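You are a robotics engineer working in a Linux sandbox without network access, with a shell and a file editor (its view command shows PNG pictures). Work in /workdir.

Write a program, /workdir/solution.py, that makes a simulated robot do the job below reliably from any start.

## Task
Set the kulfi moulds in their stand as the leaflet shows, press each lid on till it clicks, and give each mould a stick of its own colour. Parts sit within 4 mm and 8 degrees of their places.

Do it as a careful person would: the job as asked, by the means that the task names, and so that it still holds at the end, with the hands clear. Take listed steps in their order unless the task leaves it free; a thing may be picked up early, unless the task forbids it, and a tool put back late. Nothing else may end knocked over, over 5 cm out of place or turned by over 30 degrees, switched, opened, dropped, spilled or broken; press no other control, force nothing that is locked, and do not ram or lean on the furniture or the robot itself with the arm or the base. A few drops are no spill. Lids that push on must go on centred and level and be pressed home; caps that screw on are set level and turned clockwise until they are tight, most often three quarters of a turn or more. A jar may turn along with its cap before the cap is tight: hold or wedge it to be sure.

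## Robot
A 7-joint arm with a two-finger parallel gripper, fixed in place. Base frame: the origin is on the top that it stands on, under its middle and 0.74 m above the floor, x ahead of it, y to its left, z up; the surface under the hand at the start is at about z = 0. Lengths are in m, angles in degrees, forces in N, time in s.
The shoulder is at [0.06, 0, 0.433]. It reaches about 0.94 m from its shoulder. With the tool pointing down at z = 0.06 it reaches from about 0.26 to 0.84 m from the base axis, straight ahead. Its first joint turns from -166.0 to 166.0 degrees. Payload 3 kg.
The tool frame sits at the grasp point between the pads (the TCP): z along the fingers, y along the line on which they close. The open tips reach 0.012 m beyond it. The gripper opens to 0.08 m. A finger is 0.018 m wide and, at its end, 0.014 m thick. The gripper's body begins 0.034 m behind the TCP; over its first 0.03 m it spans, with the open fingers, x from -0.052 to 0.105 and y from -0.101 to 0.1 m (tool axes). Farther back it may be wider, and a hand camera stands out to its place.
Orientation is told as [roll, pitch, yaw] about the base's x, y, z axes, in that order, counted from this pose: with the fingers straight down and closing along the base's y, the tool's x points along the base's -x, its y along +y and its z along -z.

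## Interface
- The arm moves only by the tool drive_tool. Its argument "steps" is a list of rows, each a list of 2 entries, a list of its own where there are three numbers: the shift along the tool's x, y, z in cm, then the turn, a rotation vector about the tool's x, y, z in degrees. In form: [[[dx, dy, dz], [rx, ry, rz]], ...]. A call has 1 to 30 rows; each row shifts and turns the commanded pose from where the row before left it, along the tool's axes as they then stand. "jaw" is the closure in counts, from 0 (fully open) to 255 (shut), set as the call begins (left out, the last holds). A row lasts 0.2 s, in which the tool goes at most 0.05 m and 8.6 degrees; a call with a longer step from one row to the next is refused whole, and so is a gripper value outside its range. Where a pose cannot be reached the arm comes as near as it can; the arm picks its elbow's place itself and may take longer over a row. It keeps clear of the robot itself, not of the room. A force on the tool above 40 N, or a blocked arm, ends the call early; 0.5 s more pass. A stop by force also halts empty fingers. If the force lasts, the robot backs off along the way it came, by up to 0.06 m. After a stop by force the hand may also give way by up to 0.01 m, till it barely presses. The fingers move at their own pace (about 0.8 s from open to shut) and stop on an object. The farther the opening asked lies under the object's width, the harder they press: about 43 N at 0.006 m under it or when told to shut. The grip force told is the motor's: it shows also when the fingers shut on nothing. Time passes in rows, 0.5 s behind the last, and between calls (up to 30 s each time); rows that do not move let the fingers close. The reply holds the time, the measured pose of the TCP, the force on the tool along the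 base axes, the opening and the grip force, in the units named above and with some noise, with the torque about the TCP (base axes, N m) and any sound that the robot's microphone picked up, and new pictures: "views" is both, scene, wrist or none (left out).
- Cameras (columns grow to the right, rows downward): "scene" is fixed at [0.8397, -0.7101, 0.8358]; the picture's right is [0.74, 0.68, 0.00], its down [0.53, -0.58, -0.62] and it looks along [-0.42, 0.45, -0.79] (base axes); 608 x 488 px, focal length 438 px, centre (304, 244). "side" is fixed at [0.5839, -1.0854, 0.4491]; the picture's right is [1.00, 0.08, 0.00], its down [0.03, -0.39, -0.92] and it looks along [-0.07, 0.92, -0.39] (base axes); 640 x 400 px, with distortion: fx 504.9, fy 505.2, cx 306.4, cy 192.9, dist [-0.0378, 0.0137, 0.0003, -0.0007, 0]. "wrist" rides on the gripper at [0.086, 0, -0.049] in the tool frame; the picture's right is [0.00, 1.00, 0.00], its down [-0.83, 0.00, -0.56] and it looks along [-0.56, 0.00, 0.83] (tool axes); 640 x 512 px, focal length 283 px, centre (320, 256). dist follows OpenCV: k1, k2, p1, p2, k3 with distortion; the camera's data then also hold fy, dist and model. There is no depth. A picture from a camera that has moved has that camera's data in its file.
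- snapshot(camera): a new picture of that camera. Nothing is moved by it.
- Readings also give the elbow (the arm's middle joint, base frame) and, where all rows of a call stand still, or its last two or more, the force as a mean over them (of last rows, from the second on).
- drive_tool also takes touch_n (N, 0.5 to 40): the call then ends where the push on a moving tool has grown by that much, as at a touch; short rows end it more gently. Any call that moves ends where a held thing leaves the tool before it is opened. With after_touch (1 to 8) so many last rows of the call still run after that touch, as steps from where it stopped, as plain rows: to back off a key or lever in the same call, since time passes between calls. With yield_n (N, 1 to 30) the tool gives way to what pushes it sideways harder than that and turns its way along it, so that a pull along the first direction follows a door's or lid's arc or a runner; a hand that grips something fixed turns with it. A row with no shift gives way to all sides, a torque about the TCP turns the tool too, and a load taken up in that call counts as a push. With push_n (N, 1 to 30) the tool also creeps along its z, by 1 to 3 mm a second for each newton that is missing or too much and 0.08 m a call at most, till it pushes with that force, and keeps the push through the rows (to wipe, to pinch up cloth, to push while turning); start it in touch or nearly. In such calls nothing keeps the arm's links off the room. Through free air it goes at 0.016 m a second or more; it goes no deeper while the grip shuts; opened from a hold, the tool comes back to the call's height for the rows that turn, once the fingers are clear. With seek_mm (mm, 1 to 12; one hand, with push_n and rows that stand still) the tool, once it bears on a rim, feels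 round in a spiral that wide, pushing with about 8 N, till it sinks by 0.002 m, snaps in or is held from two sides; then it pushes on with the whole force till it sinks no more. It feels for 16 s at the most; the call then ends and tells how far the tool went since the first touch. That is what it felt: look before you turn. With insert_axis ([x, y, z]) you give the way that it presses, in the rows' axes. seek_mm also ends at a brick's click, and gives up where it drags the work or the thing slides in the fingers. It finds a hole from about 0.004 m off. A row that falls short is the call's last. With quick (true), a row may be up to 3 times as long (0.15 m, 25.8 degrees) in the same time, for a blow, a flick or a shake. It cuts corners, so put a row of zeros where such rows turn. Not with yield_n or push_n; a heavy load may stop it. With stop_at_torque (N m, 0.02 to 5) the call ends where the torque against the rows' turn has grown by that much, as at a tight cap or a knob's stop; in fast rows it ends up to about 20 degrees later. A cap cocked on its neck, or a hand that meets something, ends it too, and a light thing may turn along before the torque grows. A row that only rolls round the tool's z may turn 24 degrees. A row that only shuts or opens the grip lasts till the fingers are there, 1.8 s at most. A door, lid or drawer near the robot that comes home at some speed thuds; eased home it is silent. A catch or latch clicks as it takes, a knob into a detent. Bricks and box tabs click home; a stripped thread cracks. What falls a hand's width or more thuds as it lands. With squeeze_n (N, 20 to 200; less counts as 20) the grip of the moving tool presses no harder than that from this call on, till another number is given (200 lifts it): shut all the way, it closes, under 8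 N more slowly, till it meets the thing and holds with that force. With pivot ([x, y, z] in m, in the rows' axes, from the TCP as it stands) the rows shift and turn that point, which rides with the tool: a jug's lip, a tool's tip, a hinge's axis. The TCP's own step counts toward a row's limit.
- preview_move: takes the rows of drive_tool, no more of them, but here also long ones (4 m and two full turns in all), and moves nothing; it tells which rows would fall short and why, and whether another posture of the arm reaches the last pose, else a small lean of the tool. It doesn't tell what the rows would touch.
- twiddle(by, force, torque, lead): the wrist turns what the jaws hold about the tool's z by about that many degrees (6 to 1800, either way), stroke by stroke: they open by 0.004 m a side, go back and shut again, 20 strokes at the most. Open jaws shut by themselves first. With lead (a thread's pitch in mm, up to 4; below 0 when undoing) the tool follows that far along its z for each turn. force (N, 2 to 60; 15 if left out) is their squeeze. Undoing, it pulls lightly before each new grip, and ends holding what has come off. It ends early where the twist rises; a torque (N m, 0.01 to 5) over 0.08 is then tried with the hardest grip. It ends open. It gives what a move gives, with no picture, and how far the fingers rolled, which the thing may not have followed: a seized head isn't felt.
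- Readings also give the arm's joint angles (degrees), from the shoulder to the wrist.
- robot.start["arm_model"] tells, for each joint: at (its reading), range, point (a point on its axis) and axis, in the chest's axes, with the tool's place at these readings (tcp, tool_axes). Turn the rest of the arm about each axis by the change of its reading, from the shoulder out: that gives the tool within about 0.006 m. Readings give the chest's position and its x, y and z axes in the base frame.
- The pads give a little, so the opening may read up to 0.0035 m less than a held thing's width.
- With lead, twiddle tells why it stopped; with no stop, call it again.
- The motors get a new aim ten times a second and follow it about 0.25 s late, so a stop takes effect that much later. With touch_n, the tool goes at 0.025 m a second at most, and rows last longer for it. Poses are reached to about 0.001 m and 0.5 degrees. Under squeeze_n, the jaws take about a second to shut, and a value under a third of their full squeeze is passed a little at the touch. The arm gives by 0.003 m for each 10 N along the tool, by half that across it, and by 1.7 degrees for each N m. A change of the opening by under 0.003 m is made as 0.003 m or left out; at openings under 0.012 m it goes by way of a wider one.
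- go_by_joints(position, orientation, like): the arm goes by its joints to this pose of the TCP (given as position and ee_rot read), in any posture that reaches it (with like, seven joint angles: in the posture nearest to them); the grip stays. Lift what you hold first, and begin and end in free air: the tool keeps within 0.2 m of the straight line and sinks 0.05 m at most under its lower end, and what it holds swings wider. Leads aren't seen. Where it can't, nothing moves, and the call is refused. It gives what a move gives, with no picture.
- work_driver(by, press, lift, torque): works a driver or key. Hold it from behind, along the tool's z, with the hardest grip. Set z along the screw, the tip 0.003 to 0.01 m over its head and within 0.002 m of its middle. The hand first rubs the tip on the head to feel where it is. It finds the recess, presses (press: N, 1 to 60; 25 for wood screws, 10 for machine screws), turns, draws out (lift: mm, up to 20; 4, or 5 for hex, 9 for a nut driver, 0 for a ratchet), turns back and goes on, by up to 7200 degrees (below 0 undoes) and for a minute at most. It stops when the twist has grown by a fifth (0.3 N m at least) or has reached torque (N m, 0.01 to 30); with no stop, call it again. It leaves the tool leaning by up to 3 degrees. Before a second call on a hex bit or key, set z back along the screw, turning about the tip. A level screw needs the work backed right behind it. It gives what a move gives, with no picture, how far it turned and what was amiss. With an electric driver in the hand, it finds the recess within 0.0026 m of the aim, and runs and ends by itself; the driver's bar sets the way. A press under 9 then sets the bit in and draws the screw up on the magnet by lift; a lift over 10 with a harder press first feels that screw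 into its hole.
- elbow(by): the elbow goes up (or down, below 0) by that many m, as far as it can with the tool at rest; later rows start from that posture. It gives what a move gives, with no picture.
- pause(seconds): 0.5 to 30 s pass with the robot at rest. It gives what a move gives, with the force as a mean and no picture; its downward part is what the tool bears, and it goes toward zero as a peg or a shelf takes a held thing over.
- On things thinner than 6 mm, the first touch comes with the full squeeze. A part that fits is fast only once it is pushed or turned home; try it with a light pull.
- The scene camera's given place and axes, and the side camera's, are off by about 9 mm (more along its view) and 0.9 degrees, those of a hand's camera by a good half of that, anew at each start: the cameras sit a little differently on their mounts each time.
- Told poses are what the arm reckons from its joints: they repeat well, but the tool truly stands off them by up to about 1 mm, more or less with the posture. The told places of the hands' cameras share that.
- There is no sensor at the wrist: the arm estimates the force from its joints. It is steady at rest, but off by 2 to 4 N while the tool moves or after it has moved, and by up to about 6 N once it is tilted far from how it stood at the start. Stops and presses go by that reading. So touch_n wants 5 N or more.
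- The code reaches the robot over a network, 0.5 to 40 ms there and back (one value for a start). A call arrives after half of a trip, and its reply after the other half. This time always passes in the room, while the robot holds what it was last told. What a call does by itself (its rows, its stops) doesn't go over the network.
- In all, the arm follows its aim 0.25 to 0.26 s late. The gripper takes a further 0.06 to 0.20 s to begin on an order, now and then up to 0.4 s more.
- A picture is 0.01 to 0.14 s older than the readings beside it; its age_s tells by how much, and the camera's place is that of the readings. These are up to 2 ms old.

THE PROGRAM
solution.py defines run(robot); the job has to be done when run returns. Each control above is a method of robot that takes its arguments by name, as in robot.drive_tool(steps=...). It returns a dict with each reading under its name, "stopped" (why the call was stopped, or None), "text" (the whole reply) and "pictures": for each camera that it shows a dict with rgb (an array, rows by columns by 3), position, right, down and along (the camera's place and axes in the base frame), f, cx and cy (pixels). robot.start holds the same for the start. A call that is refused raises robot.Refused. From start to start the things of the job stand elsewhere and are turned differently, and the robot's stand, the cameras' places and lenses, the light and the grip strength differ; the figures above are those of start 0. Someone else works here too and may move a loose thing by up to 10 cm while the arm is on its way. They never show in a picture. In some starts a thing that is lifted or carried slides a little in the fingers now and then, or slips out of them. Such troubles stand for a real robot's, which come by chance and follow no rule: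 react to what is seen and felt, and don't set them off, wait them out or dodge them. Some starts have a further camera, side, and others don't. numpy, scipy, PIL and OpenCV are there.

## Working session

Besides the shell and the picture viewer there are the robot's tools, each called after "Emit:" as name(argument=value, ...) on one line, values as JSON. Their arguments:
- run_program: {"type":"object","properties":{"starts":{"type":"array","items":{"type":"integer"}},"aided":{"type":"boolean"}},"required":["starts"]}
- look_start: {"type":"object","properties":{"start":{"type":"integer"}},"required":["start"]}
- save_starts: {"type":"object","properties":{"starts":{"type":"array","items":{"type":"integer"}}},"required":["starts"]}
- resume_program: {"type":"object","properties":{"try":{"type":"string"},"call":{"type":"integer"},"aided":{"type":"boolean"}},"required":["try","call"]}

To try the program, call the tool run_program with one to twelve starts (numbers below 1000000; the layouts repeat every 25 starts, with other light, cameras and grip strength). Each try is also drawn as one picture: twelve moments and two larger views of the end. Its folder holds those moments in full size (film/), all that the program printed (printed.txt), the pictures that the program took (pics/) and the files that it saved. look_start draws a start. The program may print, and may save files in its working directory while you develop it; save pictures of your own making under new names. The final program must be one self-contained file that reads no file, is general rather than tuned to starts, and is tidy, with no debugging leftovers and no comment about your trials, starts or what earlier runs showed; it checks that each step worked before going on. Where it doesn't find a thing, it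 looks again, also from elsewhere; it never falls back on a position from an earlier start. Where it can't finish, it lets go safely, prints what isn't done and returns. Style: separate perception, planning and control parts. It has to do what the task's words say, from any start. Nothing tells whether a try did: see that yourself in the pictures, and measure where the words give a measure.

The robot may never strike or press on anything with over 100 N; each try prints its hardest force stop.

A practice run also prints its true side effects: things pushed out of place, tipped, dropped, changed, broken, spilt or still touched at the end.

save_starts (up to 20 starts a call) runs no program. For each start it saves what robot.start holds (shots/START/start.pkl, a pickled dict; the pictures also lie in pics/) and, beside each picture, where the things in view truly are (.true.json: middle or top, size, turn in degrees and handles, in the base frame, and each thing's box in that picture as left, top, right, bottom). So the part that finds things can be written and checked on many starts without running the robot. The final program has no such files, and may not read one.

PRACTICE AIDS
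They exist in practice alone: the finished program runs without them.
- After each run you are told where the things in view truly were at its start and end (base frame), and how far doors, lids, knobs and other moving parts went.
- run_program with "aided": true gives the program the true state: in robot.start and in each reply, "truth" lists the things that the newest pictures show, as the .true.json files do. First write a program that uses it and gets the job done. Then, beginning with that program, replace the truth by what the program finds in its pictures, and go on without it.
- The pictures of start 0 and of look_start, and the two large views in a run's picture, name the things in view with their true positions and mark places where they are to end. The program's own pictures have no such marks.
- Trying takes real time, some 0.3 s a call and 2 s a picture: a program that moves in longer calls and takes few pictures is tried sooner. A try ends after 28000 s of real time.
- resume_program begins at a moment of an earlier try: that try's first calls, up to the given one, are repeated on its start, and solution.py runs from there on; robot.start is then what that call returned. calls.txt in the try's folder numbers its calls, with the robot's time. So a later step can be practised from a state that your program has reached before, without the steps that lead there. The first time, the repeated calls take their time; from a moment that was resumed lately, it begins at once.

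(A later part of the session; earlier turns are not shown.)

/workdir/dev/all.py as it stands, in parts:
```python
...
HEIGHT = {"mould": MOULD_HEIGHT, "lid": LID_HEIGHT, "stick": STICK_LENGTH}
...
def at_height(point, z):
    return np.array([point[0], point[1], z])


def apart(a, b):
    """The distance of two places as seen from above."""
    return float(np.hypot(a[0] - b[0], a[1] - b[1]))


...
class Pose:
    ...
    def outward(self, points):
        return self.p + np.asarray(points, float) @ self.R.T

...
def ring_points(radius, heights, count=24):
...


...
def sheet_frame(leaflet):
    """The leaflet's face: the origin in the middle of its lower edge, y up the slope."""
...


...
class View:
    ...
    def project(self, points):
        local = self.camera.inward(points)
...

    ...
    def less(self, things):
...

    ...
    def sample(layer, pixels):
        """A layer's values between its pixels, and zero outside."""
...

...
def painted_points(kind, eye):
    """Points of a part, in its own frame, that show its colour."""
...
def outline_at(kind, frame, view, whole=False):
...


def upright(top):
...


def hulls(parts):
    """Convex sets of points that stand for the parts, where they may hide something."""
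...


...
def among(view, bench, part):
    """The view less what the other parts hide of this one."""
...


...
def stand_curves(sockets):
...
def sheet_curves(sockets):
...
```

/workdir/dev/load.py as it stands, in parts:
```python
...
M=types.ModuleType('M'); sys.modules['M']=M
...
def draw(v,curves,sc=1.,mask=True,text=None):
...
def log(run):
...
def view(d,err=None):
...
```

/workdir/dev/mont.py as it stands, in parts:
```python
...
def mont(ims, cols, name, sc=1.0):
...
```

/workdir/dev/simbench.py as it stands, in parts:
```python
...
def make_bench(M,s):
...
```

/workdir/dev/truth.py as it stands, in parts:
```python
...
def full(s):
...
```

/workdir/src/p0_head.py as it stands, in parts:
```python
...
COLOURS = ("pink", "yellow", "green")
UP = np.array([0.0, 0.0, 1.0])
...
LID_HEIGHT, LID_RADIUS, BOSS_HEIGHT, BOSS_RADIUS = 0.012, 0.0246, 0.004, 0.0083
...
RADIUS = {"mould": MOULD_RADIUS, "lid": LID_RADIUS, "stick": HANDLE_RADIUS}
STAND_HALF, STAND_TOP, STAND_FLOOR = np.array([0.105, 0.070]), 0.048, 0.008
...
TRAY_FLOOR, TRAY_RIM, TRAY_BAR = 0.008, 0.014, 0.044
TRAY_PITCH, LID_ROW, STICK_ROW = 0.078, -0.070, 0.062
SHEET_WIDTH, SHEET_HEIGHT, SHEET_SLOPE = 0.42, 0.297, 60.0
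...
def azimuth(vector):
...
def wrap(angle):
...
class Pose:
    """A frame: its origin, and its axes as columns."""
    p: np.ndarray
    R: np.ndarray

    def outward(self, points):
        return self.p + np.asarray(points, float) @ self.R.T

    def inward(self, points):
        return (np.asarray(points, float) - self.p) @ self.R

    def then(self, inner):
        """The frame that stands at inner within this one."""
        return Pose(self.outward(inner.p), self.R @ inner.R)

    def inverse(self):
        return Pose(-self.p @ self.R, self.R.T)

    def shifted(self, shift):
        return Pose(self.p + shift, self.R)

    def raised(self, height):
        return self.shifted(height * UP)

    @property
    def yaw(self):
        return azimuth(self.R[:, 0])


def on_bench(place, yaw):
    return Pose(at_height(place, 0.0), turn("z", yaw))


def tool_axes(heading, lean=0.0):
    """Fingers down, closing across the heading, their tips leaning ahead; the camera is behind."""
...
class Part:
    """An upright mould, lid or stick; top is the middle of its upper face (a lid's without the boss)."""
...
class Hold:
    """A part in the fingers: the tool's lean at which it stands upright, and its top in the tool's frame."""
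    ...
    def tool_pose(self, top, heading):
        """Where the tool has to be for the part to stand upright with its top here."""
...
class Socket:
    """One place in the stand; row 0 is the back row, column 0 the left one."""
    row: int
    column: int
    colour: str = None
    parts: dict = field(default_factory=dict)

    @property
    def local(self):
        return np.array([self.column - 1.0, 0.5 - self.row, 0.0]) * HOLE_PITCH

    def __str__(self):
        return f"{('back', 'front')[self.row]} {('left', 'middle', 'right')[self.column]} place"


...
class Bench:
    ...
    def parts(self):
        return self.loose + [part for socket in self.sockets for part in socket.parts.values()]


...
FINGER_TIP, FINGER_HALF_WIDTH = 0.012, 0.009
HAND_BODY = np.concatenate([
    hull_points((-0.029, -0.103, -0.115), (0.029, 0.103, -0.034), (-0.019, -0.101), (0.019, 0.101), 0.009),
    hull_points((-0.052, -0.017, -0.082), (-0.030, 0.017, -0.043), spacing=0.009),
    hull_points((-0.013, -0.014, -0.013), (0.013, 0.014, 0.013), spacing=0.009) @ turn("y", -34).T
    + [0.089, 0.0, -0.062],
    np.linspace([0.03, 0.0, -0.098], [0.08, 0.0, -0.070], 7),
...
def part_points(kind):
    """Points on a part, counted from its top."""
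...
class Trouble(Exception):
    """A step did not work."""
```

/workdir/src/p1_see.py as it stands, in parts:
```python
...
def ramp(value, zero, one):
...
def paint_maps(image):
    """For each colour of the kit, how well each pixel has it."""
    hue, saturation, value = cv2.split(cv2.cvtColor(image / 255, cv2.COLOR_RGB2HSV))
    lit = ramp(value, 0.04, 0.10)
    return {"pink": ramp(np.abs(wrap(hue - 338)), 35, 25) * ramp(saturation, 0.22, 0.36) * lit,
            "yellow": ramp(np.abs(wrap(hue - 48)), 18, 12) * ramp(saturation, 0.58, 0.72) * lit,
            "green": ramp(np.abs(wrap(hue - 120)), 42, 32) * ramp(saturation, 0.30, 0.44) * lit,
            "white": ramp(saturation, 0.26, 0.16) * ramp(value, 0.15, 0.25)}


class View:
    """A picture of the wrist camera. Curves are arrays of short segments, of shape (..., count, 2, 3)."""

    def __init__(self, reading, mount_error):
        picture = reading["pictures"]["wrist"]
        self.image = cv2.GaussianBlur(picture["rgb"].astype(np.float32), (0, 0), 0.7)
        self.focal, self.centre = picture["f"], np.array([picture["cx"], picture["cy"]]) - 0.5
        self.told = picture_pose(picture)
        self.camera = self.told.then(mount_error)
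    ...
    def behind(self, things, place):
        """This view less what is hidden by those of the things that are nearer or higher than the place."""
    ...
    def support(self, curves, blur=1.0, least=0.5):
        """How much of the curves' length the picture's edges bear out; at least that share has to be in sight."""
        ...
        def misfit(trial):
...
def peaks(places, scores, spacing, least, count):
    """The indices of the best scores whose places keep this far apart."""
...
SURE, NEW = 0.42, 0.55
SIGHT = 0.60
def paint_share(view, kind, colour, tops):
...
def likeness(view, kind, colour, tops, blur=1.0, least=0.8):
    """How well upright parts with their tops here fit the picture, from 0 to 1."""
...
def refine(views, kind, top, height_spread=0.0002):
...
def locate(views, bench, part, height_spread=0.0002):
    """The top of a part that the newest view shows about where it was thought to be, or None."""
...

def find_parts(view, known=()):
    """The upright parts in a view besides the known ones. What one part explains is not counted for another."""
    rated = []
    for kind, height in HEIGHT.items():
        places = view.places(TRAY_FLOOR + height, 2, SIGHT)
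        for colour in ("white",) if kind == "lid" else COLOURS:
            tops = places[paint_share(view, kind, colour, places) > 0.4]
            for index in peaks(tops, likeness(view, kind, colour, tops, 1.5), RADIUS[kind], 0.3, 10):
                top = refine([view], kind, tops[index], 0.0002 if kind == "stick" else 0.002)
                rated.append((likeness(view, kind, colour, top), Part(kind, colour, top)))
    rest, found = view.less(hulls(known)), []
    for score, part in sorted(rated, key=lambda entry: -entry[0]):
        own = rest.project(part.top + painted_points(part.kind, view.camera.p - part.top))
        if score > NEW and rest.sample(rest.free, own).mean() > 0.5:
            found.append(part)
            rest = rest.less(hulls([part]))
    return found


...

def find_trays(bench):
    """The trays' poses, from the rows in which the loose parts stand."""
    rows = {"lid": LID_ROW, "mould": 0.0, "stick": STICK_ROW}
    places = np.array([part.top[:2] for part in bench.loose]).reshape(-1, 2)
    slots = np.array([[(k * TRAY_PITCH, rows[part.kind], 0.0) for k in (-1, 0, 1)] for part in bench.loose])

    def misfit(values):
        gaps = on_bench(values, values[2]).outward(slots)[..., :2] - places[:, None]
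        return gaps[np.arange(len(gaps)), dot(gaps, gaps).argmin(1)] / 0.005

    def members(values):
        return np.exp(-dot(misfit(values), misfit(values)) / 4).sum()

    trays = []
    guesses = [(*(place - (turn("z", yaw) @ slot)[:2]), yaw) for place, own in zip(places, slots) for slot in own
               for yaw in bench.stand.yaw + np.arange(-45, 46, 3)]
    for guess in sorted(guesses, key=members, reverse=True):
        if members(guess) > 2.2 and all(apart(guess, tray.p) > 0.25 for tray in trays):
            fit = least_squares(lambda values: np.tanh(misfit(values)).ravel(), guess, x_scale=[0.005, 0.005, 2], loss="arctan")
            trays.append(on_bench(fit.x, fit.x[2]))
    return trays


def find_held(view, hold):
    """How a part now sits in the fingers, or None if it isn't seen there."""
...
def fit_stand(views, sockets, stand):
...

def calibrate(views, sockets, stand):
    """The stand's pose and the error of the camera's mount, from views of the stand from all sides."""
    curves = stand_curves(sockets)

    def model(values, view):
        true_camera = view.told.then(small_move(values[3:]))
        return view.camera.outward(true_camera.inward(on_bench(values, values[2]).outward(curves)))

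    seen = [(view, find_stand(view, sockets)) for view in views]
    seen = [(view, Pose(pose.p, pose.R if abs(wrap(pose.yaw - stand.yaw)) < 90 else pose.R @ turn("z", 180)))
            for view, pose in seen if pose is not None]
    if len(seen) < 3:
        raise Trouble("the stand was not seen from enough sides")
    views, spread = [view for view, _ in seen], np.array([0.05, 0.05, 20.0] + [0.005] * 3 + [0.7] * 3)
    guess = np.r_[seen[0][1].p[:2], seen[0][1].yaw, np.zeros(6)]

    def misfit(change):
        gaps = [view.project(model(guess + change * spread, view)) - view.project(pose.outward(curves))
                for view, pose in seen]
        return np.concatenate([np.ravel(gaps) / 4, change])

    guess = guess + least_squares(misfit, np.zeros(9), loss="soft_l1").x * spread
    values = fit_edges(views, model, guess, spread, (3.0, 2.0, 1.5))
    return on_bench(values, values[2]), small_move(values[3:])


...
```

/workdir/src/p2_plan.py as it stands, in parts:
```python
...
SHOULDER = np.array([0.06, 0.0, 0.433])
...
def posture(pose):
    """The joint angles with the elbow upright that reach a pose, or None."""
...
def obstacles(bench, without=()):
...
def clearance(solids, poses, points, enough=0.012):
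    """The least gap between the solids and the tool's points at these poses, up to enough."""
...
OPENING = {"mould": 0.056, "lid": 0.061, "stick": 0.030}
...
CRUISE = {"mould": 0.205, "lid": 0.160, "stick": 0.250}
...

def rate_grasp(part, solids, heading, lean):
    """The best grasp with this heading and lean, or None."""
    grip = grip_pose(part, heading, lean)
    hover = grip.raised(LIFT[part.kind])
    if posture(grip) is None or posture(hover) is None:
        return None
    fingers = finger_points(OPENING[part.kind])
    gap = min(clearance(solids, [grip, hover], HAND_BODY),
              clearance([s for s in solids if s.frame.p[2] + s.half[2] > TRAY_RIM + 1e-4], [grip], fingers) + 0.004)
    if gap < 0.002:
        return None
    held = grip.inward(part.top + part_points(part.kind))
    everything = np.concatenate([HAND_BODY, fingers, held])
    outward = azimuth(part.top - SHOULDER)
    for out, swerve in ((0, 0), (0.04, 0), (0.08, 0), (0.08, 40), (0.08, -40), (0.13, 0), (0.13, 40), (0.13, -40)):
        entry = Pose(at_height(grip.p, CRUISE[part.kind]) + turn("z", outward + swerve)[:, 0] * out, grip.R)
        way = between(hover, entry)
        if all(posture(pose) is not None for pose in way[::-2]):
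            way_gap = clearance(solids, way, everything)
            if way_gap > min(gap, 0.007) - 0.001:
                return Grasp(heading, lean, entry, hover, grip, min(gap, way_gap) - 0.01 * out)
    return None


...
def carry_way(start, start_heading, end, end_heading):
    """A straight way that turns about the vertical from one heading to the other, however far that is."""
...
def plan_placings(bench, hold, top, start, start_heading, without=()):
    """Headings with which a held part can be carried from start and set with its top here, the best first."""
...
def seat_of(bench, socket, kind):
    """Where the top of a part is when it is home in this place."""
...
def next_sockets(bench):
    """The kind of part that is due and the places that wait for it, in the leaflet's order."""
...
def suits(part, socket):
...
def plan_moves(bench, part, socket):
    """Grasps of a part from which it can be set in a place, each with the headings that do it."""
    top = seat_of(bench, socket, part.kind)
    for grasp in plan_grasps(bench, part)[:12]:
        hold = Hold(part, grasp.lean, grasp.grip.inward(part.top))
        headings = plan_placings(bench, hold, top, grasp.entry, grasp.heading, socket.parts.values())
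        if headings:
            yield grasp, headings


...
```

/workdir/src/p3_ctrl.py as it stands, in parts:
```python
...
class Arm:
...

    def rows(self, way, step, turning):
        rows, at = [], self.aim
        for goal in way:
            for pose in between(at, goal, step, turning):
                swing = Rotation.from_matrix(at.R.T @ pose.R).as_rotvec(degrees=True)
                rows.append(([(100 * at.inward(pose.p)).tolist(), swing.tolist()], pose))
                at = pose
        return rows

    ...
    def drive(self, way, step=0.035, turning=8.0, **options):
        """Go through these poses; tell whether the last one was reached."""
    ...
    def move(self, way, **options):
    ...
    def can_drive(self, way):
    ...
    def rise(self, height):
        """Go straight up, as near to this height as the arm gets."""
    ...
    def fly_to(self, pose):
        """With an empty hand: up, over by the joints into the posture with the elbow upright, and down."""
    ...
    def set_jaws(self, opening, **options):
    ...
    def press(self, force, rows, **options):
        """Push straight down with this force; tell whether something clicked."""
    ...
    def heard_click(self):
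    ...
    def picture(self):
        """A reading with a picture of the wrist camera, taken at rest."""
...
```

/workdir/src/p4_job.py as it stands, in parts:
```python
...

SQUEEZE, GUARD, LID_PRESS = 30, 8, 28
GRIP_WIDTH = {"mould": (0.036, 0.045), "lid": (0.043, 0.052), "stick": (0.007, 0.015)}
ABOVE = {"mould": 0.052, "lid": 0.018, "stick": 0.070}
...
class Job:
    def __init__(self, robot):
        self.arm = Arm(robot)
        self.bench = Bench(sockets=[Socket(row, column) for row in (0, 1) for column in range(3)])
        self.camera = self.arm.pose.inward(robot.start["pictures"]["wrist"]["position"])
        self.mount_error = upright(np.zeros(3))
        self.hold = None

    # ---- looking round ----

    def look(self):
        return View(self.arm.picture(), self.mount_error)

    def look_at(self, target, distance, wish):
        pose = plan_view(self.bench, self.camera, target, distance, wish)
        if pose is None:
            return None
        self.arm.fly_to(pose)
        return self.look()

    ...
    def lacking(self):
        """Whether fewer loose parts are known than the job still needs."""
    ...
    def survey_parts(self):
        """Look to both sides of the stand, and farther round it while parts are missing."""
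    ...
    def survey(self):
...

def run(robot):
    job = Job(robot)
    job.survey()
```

```bash
cd /workdir/dev && cat > sv.py <<'E'
from load import *
from truth import full
for run in sys.argv[1:]:
    s=int(run.split('start')[1])%25; L=log(run); b,_,err=L[-1]['state']; F=full(s)
    print(run,'mount',err.p*1000,M.Rotation.from_matrix(err.R).as_rotvec(degrees=True),'stand',(b.stand.p[:2]-F['stand'][0])*1000,round(b.stand.yaw-F['stand'][1],1),''.join(x.colour[0] for x in b.sockets),len(b.loose),[round(t.yaw,1) for t in b.trays])
    for k in M.HEIGHT:
        out=[]
        for c,p,y in sorted(F[k],key=lambda e:np.hypot(*e[1])):
            q=min([q for q in b.loose if q.kind==k and q.colour==c],key=lambda q:M.apart(q.top,p),default=None)
            out.append('(%.1f %.1f %.1f)'%tuple((q.top-np.r_[p,.008+M.HEIGHT[k]])*1000) if q else '-')
        print('   ',k,*out)
E
python sv.py 009_start2 009_start7 009_start8 009_start14 009_start17
python - <<'E'
from load import *
L=log('009_start8'); b,_,err=L[-1]['state']; ims=[]
for d in L:
    if d.get('pictures'):
        v=view(d,err); C=[b.stand.outward(M.stand_curves(b.sockets)),M.sheet_frame(b.leaflet).outward(M.sheet_curves(b.sockets))]+[M.outline_at(p.kind,M.upright(p.top),v) for p in b.loose]
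        ims.append(draw(v,C,1,text=str(d['n'])))
mont(ims,4,'/workdir/view/a.png',.72)
E
```

```text
009_start2 mount [ 2.6316 -1.0371 -3.5164] [-0.5988 -0.0431 -0.1858] stand [ 0.624 -0.448] -0.4 ygppgy 18 [170.2, -180.0]
    mould (0.3 -0.2 -4.3) (0.8 -1.3 0.2) (0.9 -2.8 -3.9) (-0.1 -1.0 -2.6) (0.4 0.3 1.6) (0.4 0.5 1.5)
    lid (0.8 -0.0 -1.9) (1.8 -1.2 2.0) (2.9 -1.3 -1.6) (0.1 -0.8 -0.7) (0.6 -0.6 0.1) (1.0 -0.4 -0.2)
    stick (0.4 -0.2 0.0) (0.5 -0.7 0.0) (0.4 -2.2 -0.0) (-0.4 -0.1 -0.0) (-0.2 -0.4 0.0) (-0.3 -0.7 0.0)
009_start7 mount [-4.4415 -1.0121 -8.808 ] [ 0.1264 -0.2822  0.1562] stand [ 0.1424 -1.7236] -0.5 ygppgy 18 [-47.5, -62.6]
    mould (1.5 -2.9 3.0) (0.5 -2.5 1.5) (0.7 -3.3 -3.2) (0.8 -2.1 1.5) (-0.3 -2.0 2.1) (0.5 -2.5 -2.3)
    lid (1.2 0.3 -1.6) (0.3 -1.2 0.1) (0.9 -1.9 -0.9) (0.4 0.1 0.6) (-0.3 -0.2 0.3) (0.2 -0.8 -0.9)
    stick (1.7 -1.4 -0.0) (1.3 -1.8 0.0) (1.2 -2.7 -0.0) (1.2 -1.2 0.0) (1.7 -1.6 0.0) (-0.4 -2.4 -0.0)
009_start8 mount [-0.6615  2.4111  1.9397] [ 0.2485 -0.1324  0.0095] stand [1.2537 0.3812] -0.1 ygppgy 18 [-2.7, 10.7]
    mould (2.3 2.0 -0.7) (1.6 3.5 -0.3) (1.7 3.1 -0.4) (-0.4 -0.1 0.3) (0.7 -0.9 -0.3) (1.8 0.9 -3.2)
    lid (0.9 0.6 -2.3) (2.1 3.4 0.9) (0.1 2.9 -2.0) (1.2 -0.7 -0.1) (2.6 -1.6 -0.8) (0.9 0.2 -0.2)
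    stick (2.7 1.9 0.1) (2.1 3.3 0.1) (2.5 3.5 0.1) (2.4 0.4 -0.0) (1.8 -0.6 0.1) (2.3 0.4 0.0)
009_start14 mount [-3.0059  1.9478  2.1408] [-0.2168  0.1182  0.4003] stand [ 0.3731 -1.1999] -0.3 ygppgy 18 [-7.7, -3.7]
    mould (0.3 -1.4 -0.3) (0.2 0.1 -0.8) (0.9 -1.4 -1.9) (0.4 -2.9 1.6) (-0.2 -2.5 0.0) (1.1 1.5 -3.8)
    lid (-0.6 -1.7 -1.4) (-0.0 -0.8 0.1) (0.5 -1.0 -1.3) (0.0 -1.3 -0.2) (0.7 -0.1 -1.8) (1.1 -0.2 -0.9)
    stick (0.8 -1.0 0.0) (0.1 -0.6 0.0) (0.5 -0.1 0.0) (0.5 -0.7 0.0) (0.2 -0.3 0.0) (0.1 -1.2 0.0)
009_start17 mount [-1.0925  4.8393  1.1882] [ 0.1273 -0.1102 -0.4613] stand [-1.5313 -0.5571] 0.0 ygppgy 18 [-127.2, -131.6]
    mould (-2.2 -1.4 -3.8) (-2.1 -0.6 1.8) (-2.1 -2.1 -0.6) (-1.7 -2.0 -3.6) (-2.5 0.2 1.6) (-3.3 0.4 2.2)
    lid (-2.5 -1.7 -2.1) (-1.8 -0.5 2.3) (-1.1 -0.4 -1.7) (-2.1 0.5 -1.1) (-1.9 -0.9 0.0) (-2.3 -0.1 0.5)
    stick (-1.2 -1.1 0.0) (-1.7 -1.6 0.0) (-1.9 -1.3 0.0) (-0.8 -0.1 -0.0) (-1.1 -0.7 0.0) (-1.4 -0.5 0.0)
```

View /workdir/view/a.png

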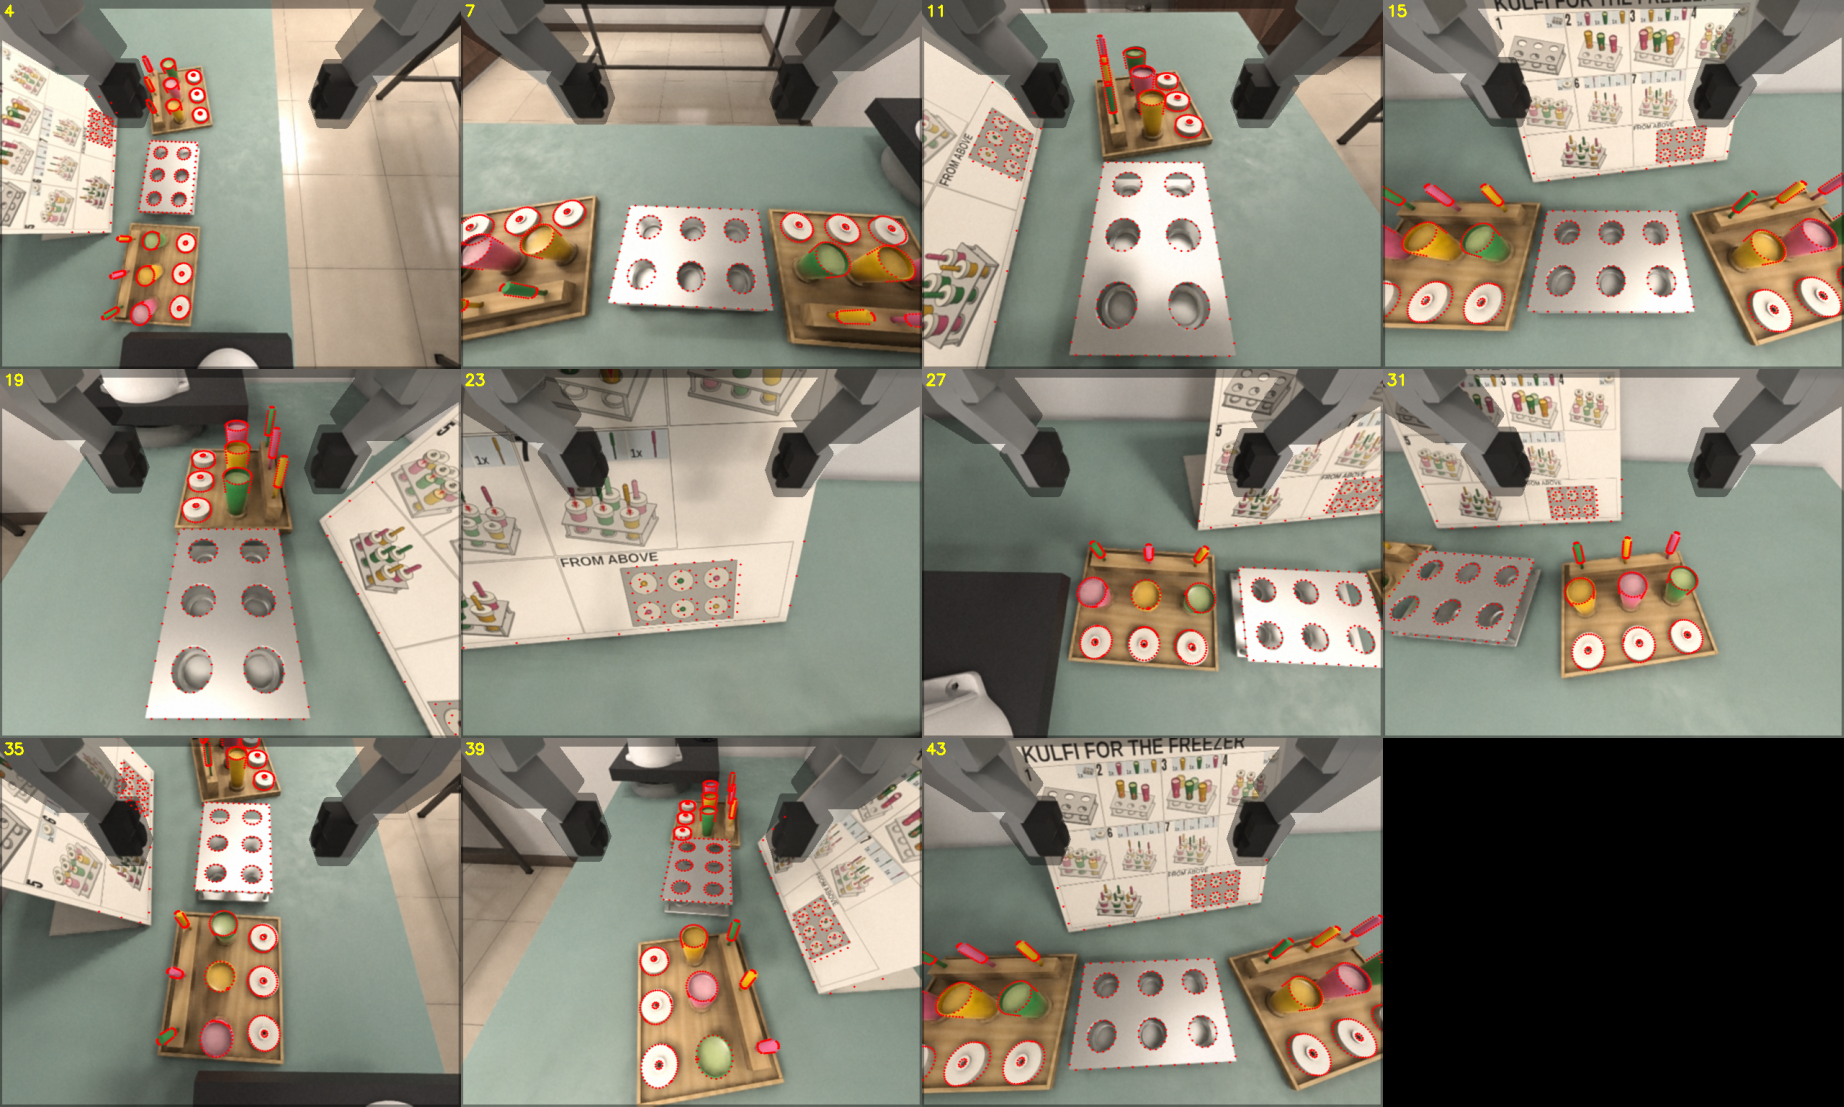

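```bash
cd /workdir/dev && cat > cs.py <<'E'
from load import *
for run in sys.argv[1:]:
    L=log(run); b,_,err=L[-1]['state']; acc={}
    for d in L:
        if not d.get('pictures'): continue
        v=view(d,err); hsv=cv2.cvtColor(v.image/255,cv2.COLOR_RGB2HSV)
        def add(k,P,vv):
            px=vv.project(P); ok=vv.sample(vv.free,px)>.99
            for u in np.round(px[ok]).astype(int): acc.setdefault(k,[]).append(hsv[u[1],u[0]])
        for p in b.loose:
            if np.linalg.norm(p.top-v.camera.p)>.42: continue
            vv=M.among(v,b,p); top=M.at_height(p.top,.008+M.HEIGHT[p.kind]); eye=v.camera.p-top
            if p.kind=='mould':
                steep=eye[2]/np.linalg.norm(eye)
                if steep<.93: add(p.colour[0]+'wall',top+M.painted_points('mould',eye)[:9],vv)
                if steep>.8: add(p.colour[0]+'fill',top+M.ring_points(.006,[-.006],6),vv)
            elif p.kind=='stick': add(p.colour[0]+'stick',top+M.painted_points('stick',eye),vv)
            else: add('lid',top+M.painted_points('lid',eye),vv)
        for t in b.trays:
            add('wood',t.outward([[x,y,.008] for x in(-.04,.04) for y in (-.035,-.02)]),v.less(M.hulls(b.loose)))
        add('table',b.stand.outward([[x,-.15,0] for x in(-.1,0,.1)]),v)
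    print(run)
    print('  '+' | '.join('%s H%d-%d S%.2f-%.2f'%(k,*np.percentile((np.array(a)[:,0]+(60 if 0 else 0)+(360*(np.array(a)[:,0]<60) if k[0]=='p' else 0)),[8,92]),*np.percentile(np.array(a)[:,1],[8,92])) for k,a in sorted(acc.items())))
E
python cs.py 009_start2 009_start7 009_start8 009_start14 009_start17
```

```text
009_start2
  gfill H67-73 S0.32-0.36 | gstick H123-127 S0.48-0.56 | gwall H99-125 S0.45-0.56 | lid H34-42 S0.09-0.12 | pfill H355-361 S0.26-0.30 | pstick H341-344 S0.53-0.56 | pwall H342-357 S0.50-0.57 | table H135-143 S0.10-0.12 | wood H31-34 S0.43-0.48 | yfill H39-40 S0.64-0.67 | ystick H41-45 S0.83-0.95 | ywall H39-44 S0.70-0.94
009_start7
  gfill H77-81 S0.30-0.33 | gstick H128-131 S0.52-0.59 | gwall H94-129 S0.39-0.58 | lid H49-68 S0.03-0.05 | pfill H347-351 S0.23-0.28 | pstick H335-338 S0.51-0.54 | pwall H337-356 S0.42-0.56 | table H164-169 S0.12-0.16 | wood H34-37 S0.37-0.42 | yfill H42-43 S0.63-0.64 | ystick H44-47 S0.85-0.93 | ywall H42-46 S0.72-0.92
009_start8
  gfill H64-67 S0.29-0.36 | gstick H119-125 S0.50-0.54 | gwall H90-124 S0.47-0.54 | lid H31-58 S0.06-0.15 | pfill H359-361 S0.27-0.30 | pstick H342-345 S0.53-0.56 | pwall H345-363 S0.45-0.58 | table H98-122 S0.08-0.09 | wood H32-34 S0.44-0.48 | yfill H38-39 S0.64-0.68 | ystick H41-44 S0.84-0.94 | ywall H38-43 S0.73-0.93
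009_start14
  gfill H76-78 S0.31-0.33 | gstick H128-131 S0.54-0.59 | gwall H103-131 S0.45-0.58 | lid H45-66 S0.04-0.06 | pfill H349-354 S0.23-0.27 | pstick H336-340 S0.52-0.54 | pwall H338-355 S0.44-0.56 | table H161-165 S0.12-0.17 | wood H34-37 S0.39-0.44 | yfill H42-43 S0.62-0.64 | ystick H45-47 S0.84-0.94 | ywall H41-46 S0.74-0.92
009_start17
  gfill H70-74 S0.31-0.35 | gstick H124-128 S0.50-0.57 | gwall H94-128 S0.41-0.55 | lid H29-42 S0.09-0.13 | pfill H354-357 S0.26-0.30 | pstick H340-343 S0.53-0.56 | pwall H341-354 S0.51-0.57 | table H147-152 S0.11-0.13 | wood H31-34 S0.43-0.47 | yfill H38-40 S0.62-0.66 | ystick H42-45 S0.84-0.96 | ywall H40-44 S0.81-0.92
```

```bash
cd /workdir && python - <<'E'
s=open('src/p1_see.py').read()
a=s.index('    return {"pink"'); b=s.index('class View')
s=s[:a]+'''    return {"pink": ramp(np.abs(wrap(hue - 345)), 32, 22) * ramp(saturation, 0.15, 0.23) * lit,
            "yellow": ramp(np.abs(wrap(hue - 46)), 15, 10) * ramp(saturation, 0.52, 0.62) * lit,
            "green": ramp(np.abs(wrap(hue - 102)), 52, 42) * ramp(saturation, 0.20, 0.29) * lit,
            "white": ramp(saturation, 0.28, 0.18) * ramp(value, 0.15, 0.25)}


'''+s[b:]
a=s.index('def find_parts'); b=s.index('def find_trays')
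s=s[:a]+'''def standing_height(bench, kind, place):
    """How high the top of a part is that stands here: on a tray, or beside the trays."""
    spots = [tray.inward(place)[:2] for tray in bench.trays]
    on_tray = len(spots) < 2 or any(((spot > TRAY_LOW) & (spot < TRAY_HIGH)).all() for spot in spots)
    return HEIGHT[kind] + TRAY_FLOOR * on_tray


def find_parts(view, bench):
    """The upright parts in a view besides the known ones. What one part explains is not counted for another."""
    rest, rated, found = view.less(hulls(bench.parts())), [], []
    for kind in HEIGHT:
        places = np.concatenate([
            grid[np.abs(standing_heights(bench, kind, grid) - grid[:, 2]) < 0.001]
            for grid in (rest.places(HEIGHT[kind] + floor, 2, SIGHT) for floor in (0.0, TRAY_FLOOR))])
        for colour in ("white",) if kind == "lid" else COLOURS:
            tops = places[paint_share(rest, kind, colour, places) > 0.4]
            for index in peaks(tops, likeness(view, kind, colour, tops, 1.5), RADIUS[kind], 0.35, 10):
                top = refine([view], kind, tops[index])
                rated.append((likeness(view, kind, colour, top), Part(kind, colour, top)))
    for score, part in sorted(rated, key=lambda entry: -entry[0]):
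        own = rest.project(part.top + painted_points(part.kind, view.camera.p - part.top))
        if score > NEW and rest.sample(rest.free, own).mean() > 0.5:
            found.append(part)
            rest = rest.less(hulls([part]))
    return found


def plain_to_see(view, bench, part):
    in_sight = among(view, bench, part).in_sight(outline_at(part.kind, upright(part.top), view))
    return in_sight > 0.85 and np.linalg.norm(part.top - view.camera.p) < SIGHT


def take_stock(bench, view):
    """Bring the list of loose parts in line with a view."""
    for part in [part for part in bench.loose if plain_to_see(view, bench, part)]:
        top = locate([view], bench, part)
        if top is None:
            bench.loose.remove(part)
        else:
            part.top = top
    for part in find_parts(view, bench):
        if all(apart(part.top, other.top) > RADIUS[part.kind] for other in bench.parts()):
            bench.loose.append(part)


'''+s[b:]
a=s.index('def standing_height('); b=s.index('def find_parts')
s=s[:a]+'''def standing_heights(bench, kind, places):
    """How high the tops of parts are that stand at these places: on a tray, or beside the trays."""
    on_tray = np.full(len(places), len(bench.trays) < 2)
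    for tray in bench.trays:
        spots = tray.inward(places)[:, :2]
        on_tray |= ((spots > TRAY_LOW) & (spots < TRAY_HIGH)).all(1)
    return HEIGHT[kind] + TRAY_FLOOR * on_tray


'''+s[b:]
s=s.replace('''            fit = least_squares(lambda values: np.tanh(misfit(values)).ravel(), guess, x_scale=[0.005, 0.005, 2], loss="arctan")
''','''            fit = least_squares(lambda values: misfit(values).ravel(), guess, loss="arctan", x_scale=[0.005, 0.005, 2])
''')
s=s.replace('''def calibrate(views''','''def confirm_stand(view, bench):
    """The stand's pose if the view shows it about where it was thought to be, or None."""
    view = view.behind(hulls(bench.loose), at_height(bench.stand.p, STAND_TOP))
    view = view.less(hulls(part for part in bench.parts() if part not in bench.loose))
    empty = [Socket(socket.row, socket.column) for socket in bench.sockets]
    stand = fit_stand([view], empty, bench.stand)
    return stand if view.support(stand.outward(stand_curves(empty)), 1.5, 0.25) > SURE else None


def calibrate(views''')
open('src/p1_see.py','w').write(s)

h=open('src/p0_head.py').read()
h=h.replace('TRAY_PITCH, LID_ROW','TRAY_LOW, TRAY_HIGH = np.array([-0.12, -0.1]), np.array([0.12, 0.093])\nTRAY_PITCH, LID_ROW',1)
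h=h.replace('''    parts: dict = field(default_factory=dict)
''','''    parts: dict = field(default_factory=dict)
    clicked: bool = False
''')
h=h.replace('''        return self.loose + [part for socket in self.sockets for part in socket.parts.values()]
''','''        return self.loose + self.placed()

    def placed(self):
        return [part for socket in self.sockets for part in socket.parts.values()]

    def move_stand(self, stand):
        for part in self.placed():
            part.top = stand.outward(self.stand.inward(part.top))
        self.stand = stand
''')
open('src/p0_head.py','w').write(h)
s=open('src/p1_see.py').read()
s=s.replace('view.less(hulls(part for part in bench.parts() if part not in bench.loose))','view.less(hulls(bench.placed()))')
open('src/p1_see.py','w').write(s)

p=open('src/p2_plan.py').read()
p=p.replace('def rate_grasp(part, solids, heading, lean):','def rate_grasp(part, solids, heading, lean, least=0.002):').replace('''    if gap < 0.002:
        return None
    held''','''    if gap < least:
        return None
    held''')
p+='''

def plan_thumb(bench, socket):
    """The pose in which the shut fingers' tips rest on the boss of a place's lid, or None."""
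    lid = socket.parts["lid"]
    solids, outward = obstacles(bench, socket.parts.values()), azimuth(lid.top - SHOULDER)
    for offset in (40, 0, 80, -40, 120):
        pose = Pose(lid.top + (BOSS_HEIGHT + FINGER_TIP) * UP, tool_axes(outward + offset))
        if posture(pose) is not None and clearance(solids, [pose], HAND_BODY) > 0.008:
            return pose
    return None
'''
open('src/p2_plan.py','w').write(p)

c=open('src/p3_ctrl.py').read()
c=c.replace('''    def rows(self''','''    @property
    def heading(self):
        """The tool's heading, counted on past a half turn as the wrist is wound."""
        joints = self.reading["joint angles"]
        wound = joints[0] + joints[2] - joints[6]
        return wound + wrap(azimuth(self.aim.R[:, 1]) - 90 - wound)

    def rows(self''',1)
open('src/p3_ctrl.py','w').write(c)

j=open('src/p4_job.py').read()
j=j.replace('''        return View(self.arm.picture(), self.mount_error)
''','''        return View(self.arm.picture(), self.mount_error)

    def past_hold(self, view):
        """The view less what the held part hides."""
        if self.hold is None:
            return view
        return view.less([view.tool.then(self.hold.frame).outward(part_points(self.hold.part.kind))])
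''',1)
j=j[:j.index('def run(robot)')].rstrip()+'''

    # ---- taking a part ----

    def choose_move(self):
        """The next part, its place and a grasp for it; the hand is then at that grasp's entry."""
        kind, waiting = next_sockets(self.bench)
        parts = [part for part in self.bench.loose if part.kind == kind]
        for part in sorted(parts, key=lambda part: abs(apart(part.top, SHOULDER) - 0.52)):
            for socket in (socket for socket in waiting if suits(part, socket)):
                for grasp in plan_moves(self.bench, part, socket):
                    self.arm.fly_to(grasp.entry)
                    if self.arm.can_drive([grasp.hover, grasp.grip, grasp.hover, grasp.entry]):
                        return part, socket, grasp
        raise Trouble(f"no {kind} for the {waiting[0]} was found in reach")

    def follow(self, part, grasp, views):
        """The grasp for the part as the views now show it."""
        take_stock(self.bench, views[-1])
        top = locate(views, self.bench, part, 0.002 if len(views) > 1 else 0.0002) if part in self.bench.loose else None
        if top is None:
            if part in self.bench.loose:
                self.bench.loose.remove(part)
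            raise Trouble(f"the {part} is no longer where it was")
        part.top = top
        grasp = rate_grasp(part, obstacles(self.bench, [part]), grasp.heading, grasp.lean, 0.0)
        if grasp is None:
            raise Trouble(f"the way to the {part} is no longer free")
        return grasp

    def pick(self, part, grasp):
        arm = self.arm
        arm.set_jaws(OPENING[part.kind])
        views = [self.look()]
        grasp = self.follow(part, grasp, views)
        try:
            arm.move([grasp.entry, grasp.hover], touch_n=GUARD)
            views.append(self.look())
            grasp = replace(self.follow(part, grasp, views), entry=grasp.entry)
            arm.move([grasp.hover, grasp.grip], step=0.01, touch_n=GUARD)
            arm.set_jaws(0.0, squeeze_n=SQUEEZE)
            if not self.grips(part):
                arm.set_jaws(OPENING[part.kind])
                raise Trouble(f"the fingers missed the {part}")
            self.bench.loose.remove(part)
            self.hold = Hold(part, grasp.lean, arm.pose.inward(part.top) * [1, 0, 1])
        finally:
            if arm.aim.p[2] < grasp.hover.p[2]:
                arm.move([Pose(at_height(arm.aim.p, grasp.hover.p[2]), arm.aim.R)], step=0.012)
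            arm.move([grasp.entry])

    def grips(self, part):
        low, high = GRIP_WIDTH[part.kind]
        return low < self.arm.width < high

    # ---- setting a part in its place ----

    def carry_over(self, socket):
        """Bring the held part over its place; return the heading with which it is to go down."""
        arm, kind = self.arm, self.hold.part.kind
        arm.rise(CRUISE[kind])
        top = seat_of(self.bench, socket, kind)
        for heading in plan_placings(self.bench, self.hold, top, arm.aim, arm.heading, socket.parts.values()):
            seat = self.hold.tool_pose(top, heading)
            way = carry_way(arm.aim, arm.heading, Pose(at_height(seat.p, CRUISE[kind]), seat.R), heading)
            if arm.can_drive(way + [seat]):
                arm.move(way)
                return heading
        raise Trouble(f"no way was found to the {socket}")

    def take_aim(self, socket, heading):
        """The tool's pose for the held part to be home, by a new look at the part and at its place."""
        bench, kind, view = self.bench, self.hold.part.kind, self.look()
        hold = find_held(view, self.hold) if self.grips(self.hold.part) else None
        if hold is None:
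            raise Trouble(f"the {self.hold.part} is not seen in the fingers")
        self.hold = hold
        view = self.past_hold(view)
        stand = confirm_stand(view, bench)
        if stand is None:
            raise Trouble("the stand is no longer where it was")
        bench.move_stand(stand)
        if kind != "mould":
            below = socket.parts["mould" if kind == "lid" else "lid"]
            top = locate([view], bench, below)
            if top is None:
                raise Trouble(f"the {below} in the {socket} is not seen")
            below.top = top
        return hold.tool_pose(seat_of(bench, socket, kind), heading)

    def short_of(self, seat):
        return self.arm.pose.p[2] - seat.p[2]

    def lower(self, seat):
        self.arm.drive([seat.raised(-0.004)], step=0.005, touch_n=TOUCH)

    def seat_mould(self, seat):
        self.lower(seat)
        if self.short_of(seat) > 0.003:
            self.arm.press(10, 4, seek_mm=4)
        if self.short_of(seat) > 0.003:
            raise Trouble("a mould did not go down in its place")

    def seat_lid(self, seat):
        """Set the lid on and press it; tell whether it clicked."""
        self.lower(seat)
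        if self.short_of(seat) > 0.005:
            self.arm.press(10, 4, seek_mm=4)
        if self.short_of(seat) > 0.005:
            raise Trouble("a lid did not go over its mould's rim")
        return self.arm.heard_click() or self.arm.press(LID_PRESS, 8)

    def seat_stick(self, seat):
        self.lower(seat)
        if self.short_of(seat) > 0.045:
            self.arm.press(10, 4, seek_mm=4)
            self.lower(seat)
        if 0.002 < self.short_of(seat) < 0.045:
            self.arm.press(STICK_PRESS, 16)
        if self.short_of(seat) > 0.003:
            raise Trouble("a stick did not go home")

    def place(self, socket):
        arm, part = self.arm, self.hold.part
        heading = self.carry_over(socket)
        seat = self.take_aim(socket, heading)
        arm.move([Pose(at_height(seat.p, arm.aim.p[2]), seat.R), seat.raised(ABOVE[part.kind])], touch_n=GUARD)
        seat = self.take_aim(socket, heading)
        arm.move([seat.raised(ABOVE[part.kind])])
        if part.kind == "mould":
            self.seat_mould(seat)
        elif part.kind == "lid":
            socket.clicked = self.seat_lid(seat)
        else:
            self.seat_stick(seat)
        part.top = seat_of(self.bench, socket, part.kind)
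        socket.parts[part.kind] = part
        self.let_go()
        top = locate([self.look()], self.bench, part)
        if top is None:
            raise Trouble(f"the {part} is not seen in the {socket}")
        part.top = top

    def let_go(self):
        self.arm.set_jaws(OPENING[self.hold.part.kind])
        self.hold = None
        self.arm.move([self.arm.aim.raised(0.045)], step=0.015)

    def press_home(self, socket):
        """Press a lid that lies on its mould with the shut fingers, till it clicks."""
        arm, lid = self.arm, socket.parts["lid"]
        pose = plan_thumb(self.bench, socket)
        if pose is None:
            raise Trouble(f"the lid in the {socket} is out of reach")
        arm.fly_to(pose.raised(0.06))
        top = locate([self.look()], self.bench, lid)
        if top is None:
            raise Trouble(f"the lid in the {socket} is not seen")
        pose = pose.shifted(top - lid.top)
        arm.set_jaws(0.0)
        arm.move([pose.raised(0.06)])
        self.lower(pose)
        socket.clicked = arm.heard_click() or arm.press(LID_PRESS + 2, 10)
        arm.move([pose.raised(0.06)], step=0.015)
        arm.set_jaws(OPENING["lid"])
        if not socket.clicked:
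            raise Trouble(f"the lid in the {socket} did not click")

    # ---- the whole ----

    def step(self):
        """Do the next thing that is due; tell whether there was one."""
        unpressed = [socket for socket in self.bench.sockets if "lid" in socket.parts and not socket.clicked]
        if self.hold is not None:
            self.place(self.goal)
        elif unpressed:
            self.press_home(unpressed[0])
        elif next_sockets(self.bench)[1]:
            part, self.goal, grasp = self.choose_move()
            self.pick(part, grasp)
        else:
            return False
        return True

    def recover(self):
        if self.hold is not None and not self.grips(self.hold.part):
            self.hold = None
        self.arm.rise(0.25)
        if self.hold is None and self.lacking():
            self.survey_parts()

    def work(self):
        troubles = 0
        while True:
            try:
                if not self.step():
                    return
            except Trouble as trouble:
                print(f"Trouble: {trouble}")
                troubles += 1
                if troubles > 3:
                    raise
                self.recover()


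def run(robot):
    job = Job(robot)
    job.survey()
    job.work()
    job.look_at(at_height(job.bench.stand.p, 0.09), 0.25, job.bench.stand.yaw + 90)
'''
j=j.replace('SQUEEZE, GUARD, LID_PRESS = 30, 8, 28','SQUEEZE, GUARD, TOUCH, LID_PRESS, STICK_PRESS = 30, 8, 6, 28, 15')
j=j.replace('''        self.hold = None

    # ---- looking''','''        self.hold = None
        self.goal = None

    # ---- looking''')
open('src/p4_job.py','w').write(j)
p=open('src/p2_plan.py').read()
p=p.replace('''    """Grasps of a part from which it can be set in a place, each with the headings that do it."""''','''    """Grasps of a part from which it can be set in a place."""''').replace('''        headings = plan_placings(bench, hold, top, grasp.entry, grasp.heading, socket.parts.values())
        if headings:
            yield grasp, headings
''','''        if plan_placings(bench, hold, top, grasp.entry, grasp.heading, socket.parts.values()):
            yield grasp
''')
open('src/p2_plan.py','w').write(p)
E
dev/build.sh
cat > dev/plantest.py <<'E'
from load import *
from simbench import make_bench
for s in map(int,sys.argv[1:]):
    b=make_bench(M,s); t=time.time(); line=f'{s:2d}'
    b.leaflet=M.on_bench(b.stand.outward([0,.22,0]),b.stand.yaw)
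    while True:
        kind,waiting=M.next_sockets(b)
        if not waiting: break
        parts=sorted([p for p in b.loose if p.kind==kind],key=lambda p:abs(M.apart(p.top,M.SHOULDER)-.52))
        c=next(((p,so,g) for p in parts for so in waiting if M.suits(p,so) for g in M.plan_moves(b,p,so)),None)
        if c is None: line+=f' NONE {kind} {[np.round(p.top,3) for p in parts]}'; break
        p,so,g=c
        if g.lean or g.merit<.004: line+=f' {kind[0]}{M.apart(p.top,M.SHOULDER):.2f}:{g.heading-M.azimuth(p.top-M.SHOULDER):.0f}/{g.lean}/{(g.merit+.0003*abs(g.lean))*1000:.0f}'
        b.loose.remove(p); p.top=M.seat_of(b,so,kind); so.parts[kind]=p
    print(line,'%.0fs'%(time.time()-t),flush=True)
E
cd dev; (python plantest.py 0 2 4 6 8 10 12 14 16 18 20 22 24 > /tmp/a.txt & python plantest.py 1 3 5 7 9 11 13 15 17 19 21 23 > /tmp/b.txt; wait); sort -n /tmp/a.txt /tmp/b.txt
```

```text
 0 m0.20:20/-8/11 m0.85:0/24/10 l0.83:20/24/12 l0.17:180/12/10 s0.86:20/28/12 7s
 1 m0.83:-10/16/10 l0.82:10/20/12 l0.19:30/-8/11 s0.85:20/20/12 7s
 2 m0.83:0/20/11 l0.82:20/16/12 l0.20:-120/24/10 s0.85:20/24/12 8s
 3 m0.23:-20/-4/8 m0.85:10/24/9 l0.24:20/-4/12 l0.85:170/-32/10 l0.18:-30/-28/11 s0.87:10/28/12 9s
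 4 m0.21:110/16/8 m0.84:-10/20/11 l0.23:20/-4/12 l0.81:20/16/12 l0.16:-30/-28/11 s0.81:10/4/12 s0.87:10/32/12 8s
 5 m0.23:20/-4/11 m0.82:-10/12/9 l0.81:20/12/12 l0.22:20/-4/12 l0.17:160/12/10 s0.83:20/16/12 7s
 6 m0.83:-10/16/9 l0.82:10/16/12 l0.20:40/-8/11 s0.85:0/20/12 8s
 7 m0.21:0/-8/11 m0.84:40/24/12 l0.23:20/-4/12 l0.81:20/16/12 l0.16:180/16/10 s0.80:20/4/12 s0.86:10/28/12 8s
 8 m0.23:-20/-4/6 m0.84:20/20/8 l0.23:20/-4/12 l0.84:0/28/12 l0.17:-40/-28/11 s0.85:20/20/12 9s
 9 m0.84:0/24/10 l0.83:20/24/12 l0.21:120/8/10 s0.86:0/24/12 8s
10 m0.84:0/16/10 l0.82:10/16/12 l0.20:40/-28/12 s0.86:0/24/12 8s
11 m0.84:0/20/9 l0.23:20/-4/12 l0.82:20/20/12 l0.18:40/-12/11 s0.86:20/24/12 8s
12 m0.23:-30/-4/5 m0.82:10/12/8 l0.80:20/12/12 l0.22:10/-4/12 l0.17:-50/-24/6 s0.84:20/20/12 8s
13 m0.19:10/-12/11 m0.85:-10/24/9 l0.22:-10/-4/11 l0.83:10/20/12 l0.15:190/20/10 s0.24:40/-4/10 s0.80:20/4/12 s0.87:20/36/12 8s
14 m0.21:110/8/3 m0.85:0/20/12 l0.22:20/-4/11 l0.83:10/20/12 l0.16:-50/-28/9 s0.80:20/4/12 s0.87:10/32/12 8s
15 m0.24:20/-4/6 m0.82:0/12/10 l0.80:20/12/12 l0.19:40/-28/10 s0.85:0/20/12 8s
16 m0.81:10/8/9 m0.22:100/8/3 l0.80:20/8/12 l0.21:170/4/10 l0.16:-50/-28/9 s0.83:20/12/12 8s
17 m0.23:150/12/10 m0.20:30/-12/11 l0.22:20/-4/12 l0.17:160/12/10 l0.14:20/-36/11 9s
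18 m0.22:0/-4/11 m0.85:0/24/11 l0.24:20/-4/12 l0.83:10/24/12 l0.17:150/12/10 s0.79:20/4/12 s0.87:20/32/12 8s
19 m0.22:110/8/3 m0.84:10/24/11 l0.22:10/-4/12 l0.83:10/24/12 l0.16:-50/-28/10 s0.84:20/20/12 9s
20 m0.23:-30/-4/5 m0.82:10/12/9 l0.81:20/12/12 l0.22:10/-4/11 l0.17:-50/-24/6 s0.84:0/16/12 8s
21 m0.24:-20/-4/8 m0.84:0/24/10 l0.25:20/-4/12 l0.83:20/24/12 l0.19:-30/-28/11 s0.86:0/24/12 9s
22 m0.22:-30/-4/5 m0.83:20/16/9 l0.22:150/4/10 l0.83:20/24/12 l0.16:-50/-24/6 s0.84:20/16/12 8s
23 m0.83:0/16/9 l0.24:-100/4/10 l0.81:20/12/12 l0.19:50/-28/10 s0.86:0/24/12 8s
24 m0.23:-30/-4/5 m0.84:0/20/10 l0.23:10/-4/12 l0.82:20/20/12 l0.17:-40/-24/7 s0.86:20/24/12 8s
```

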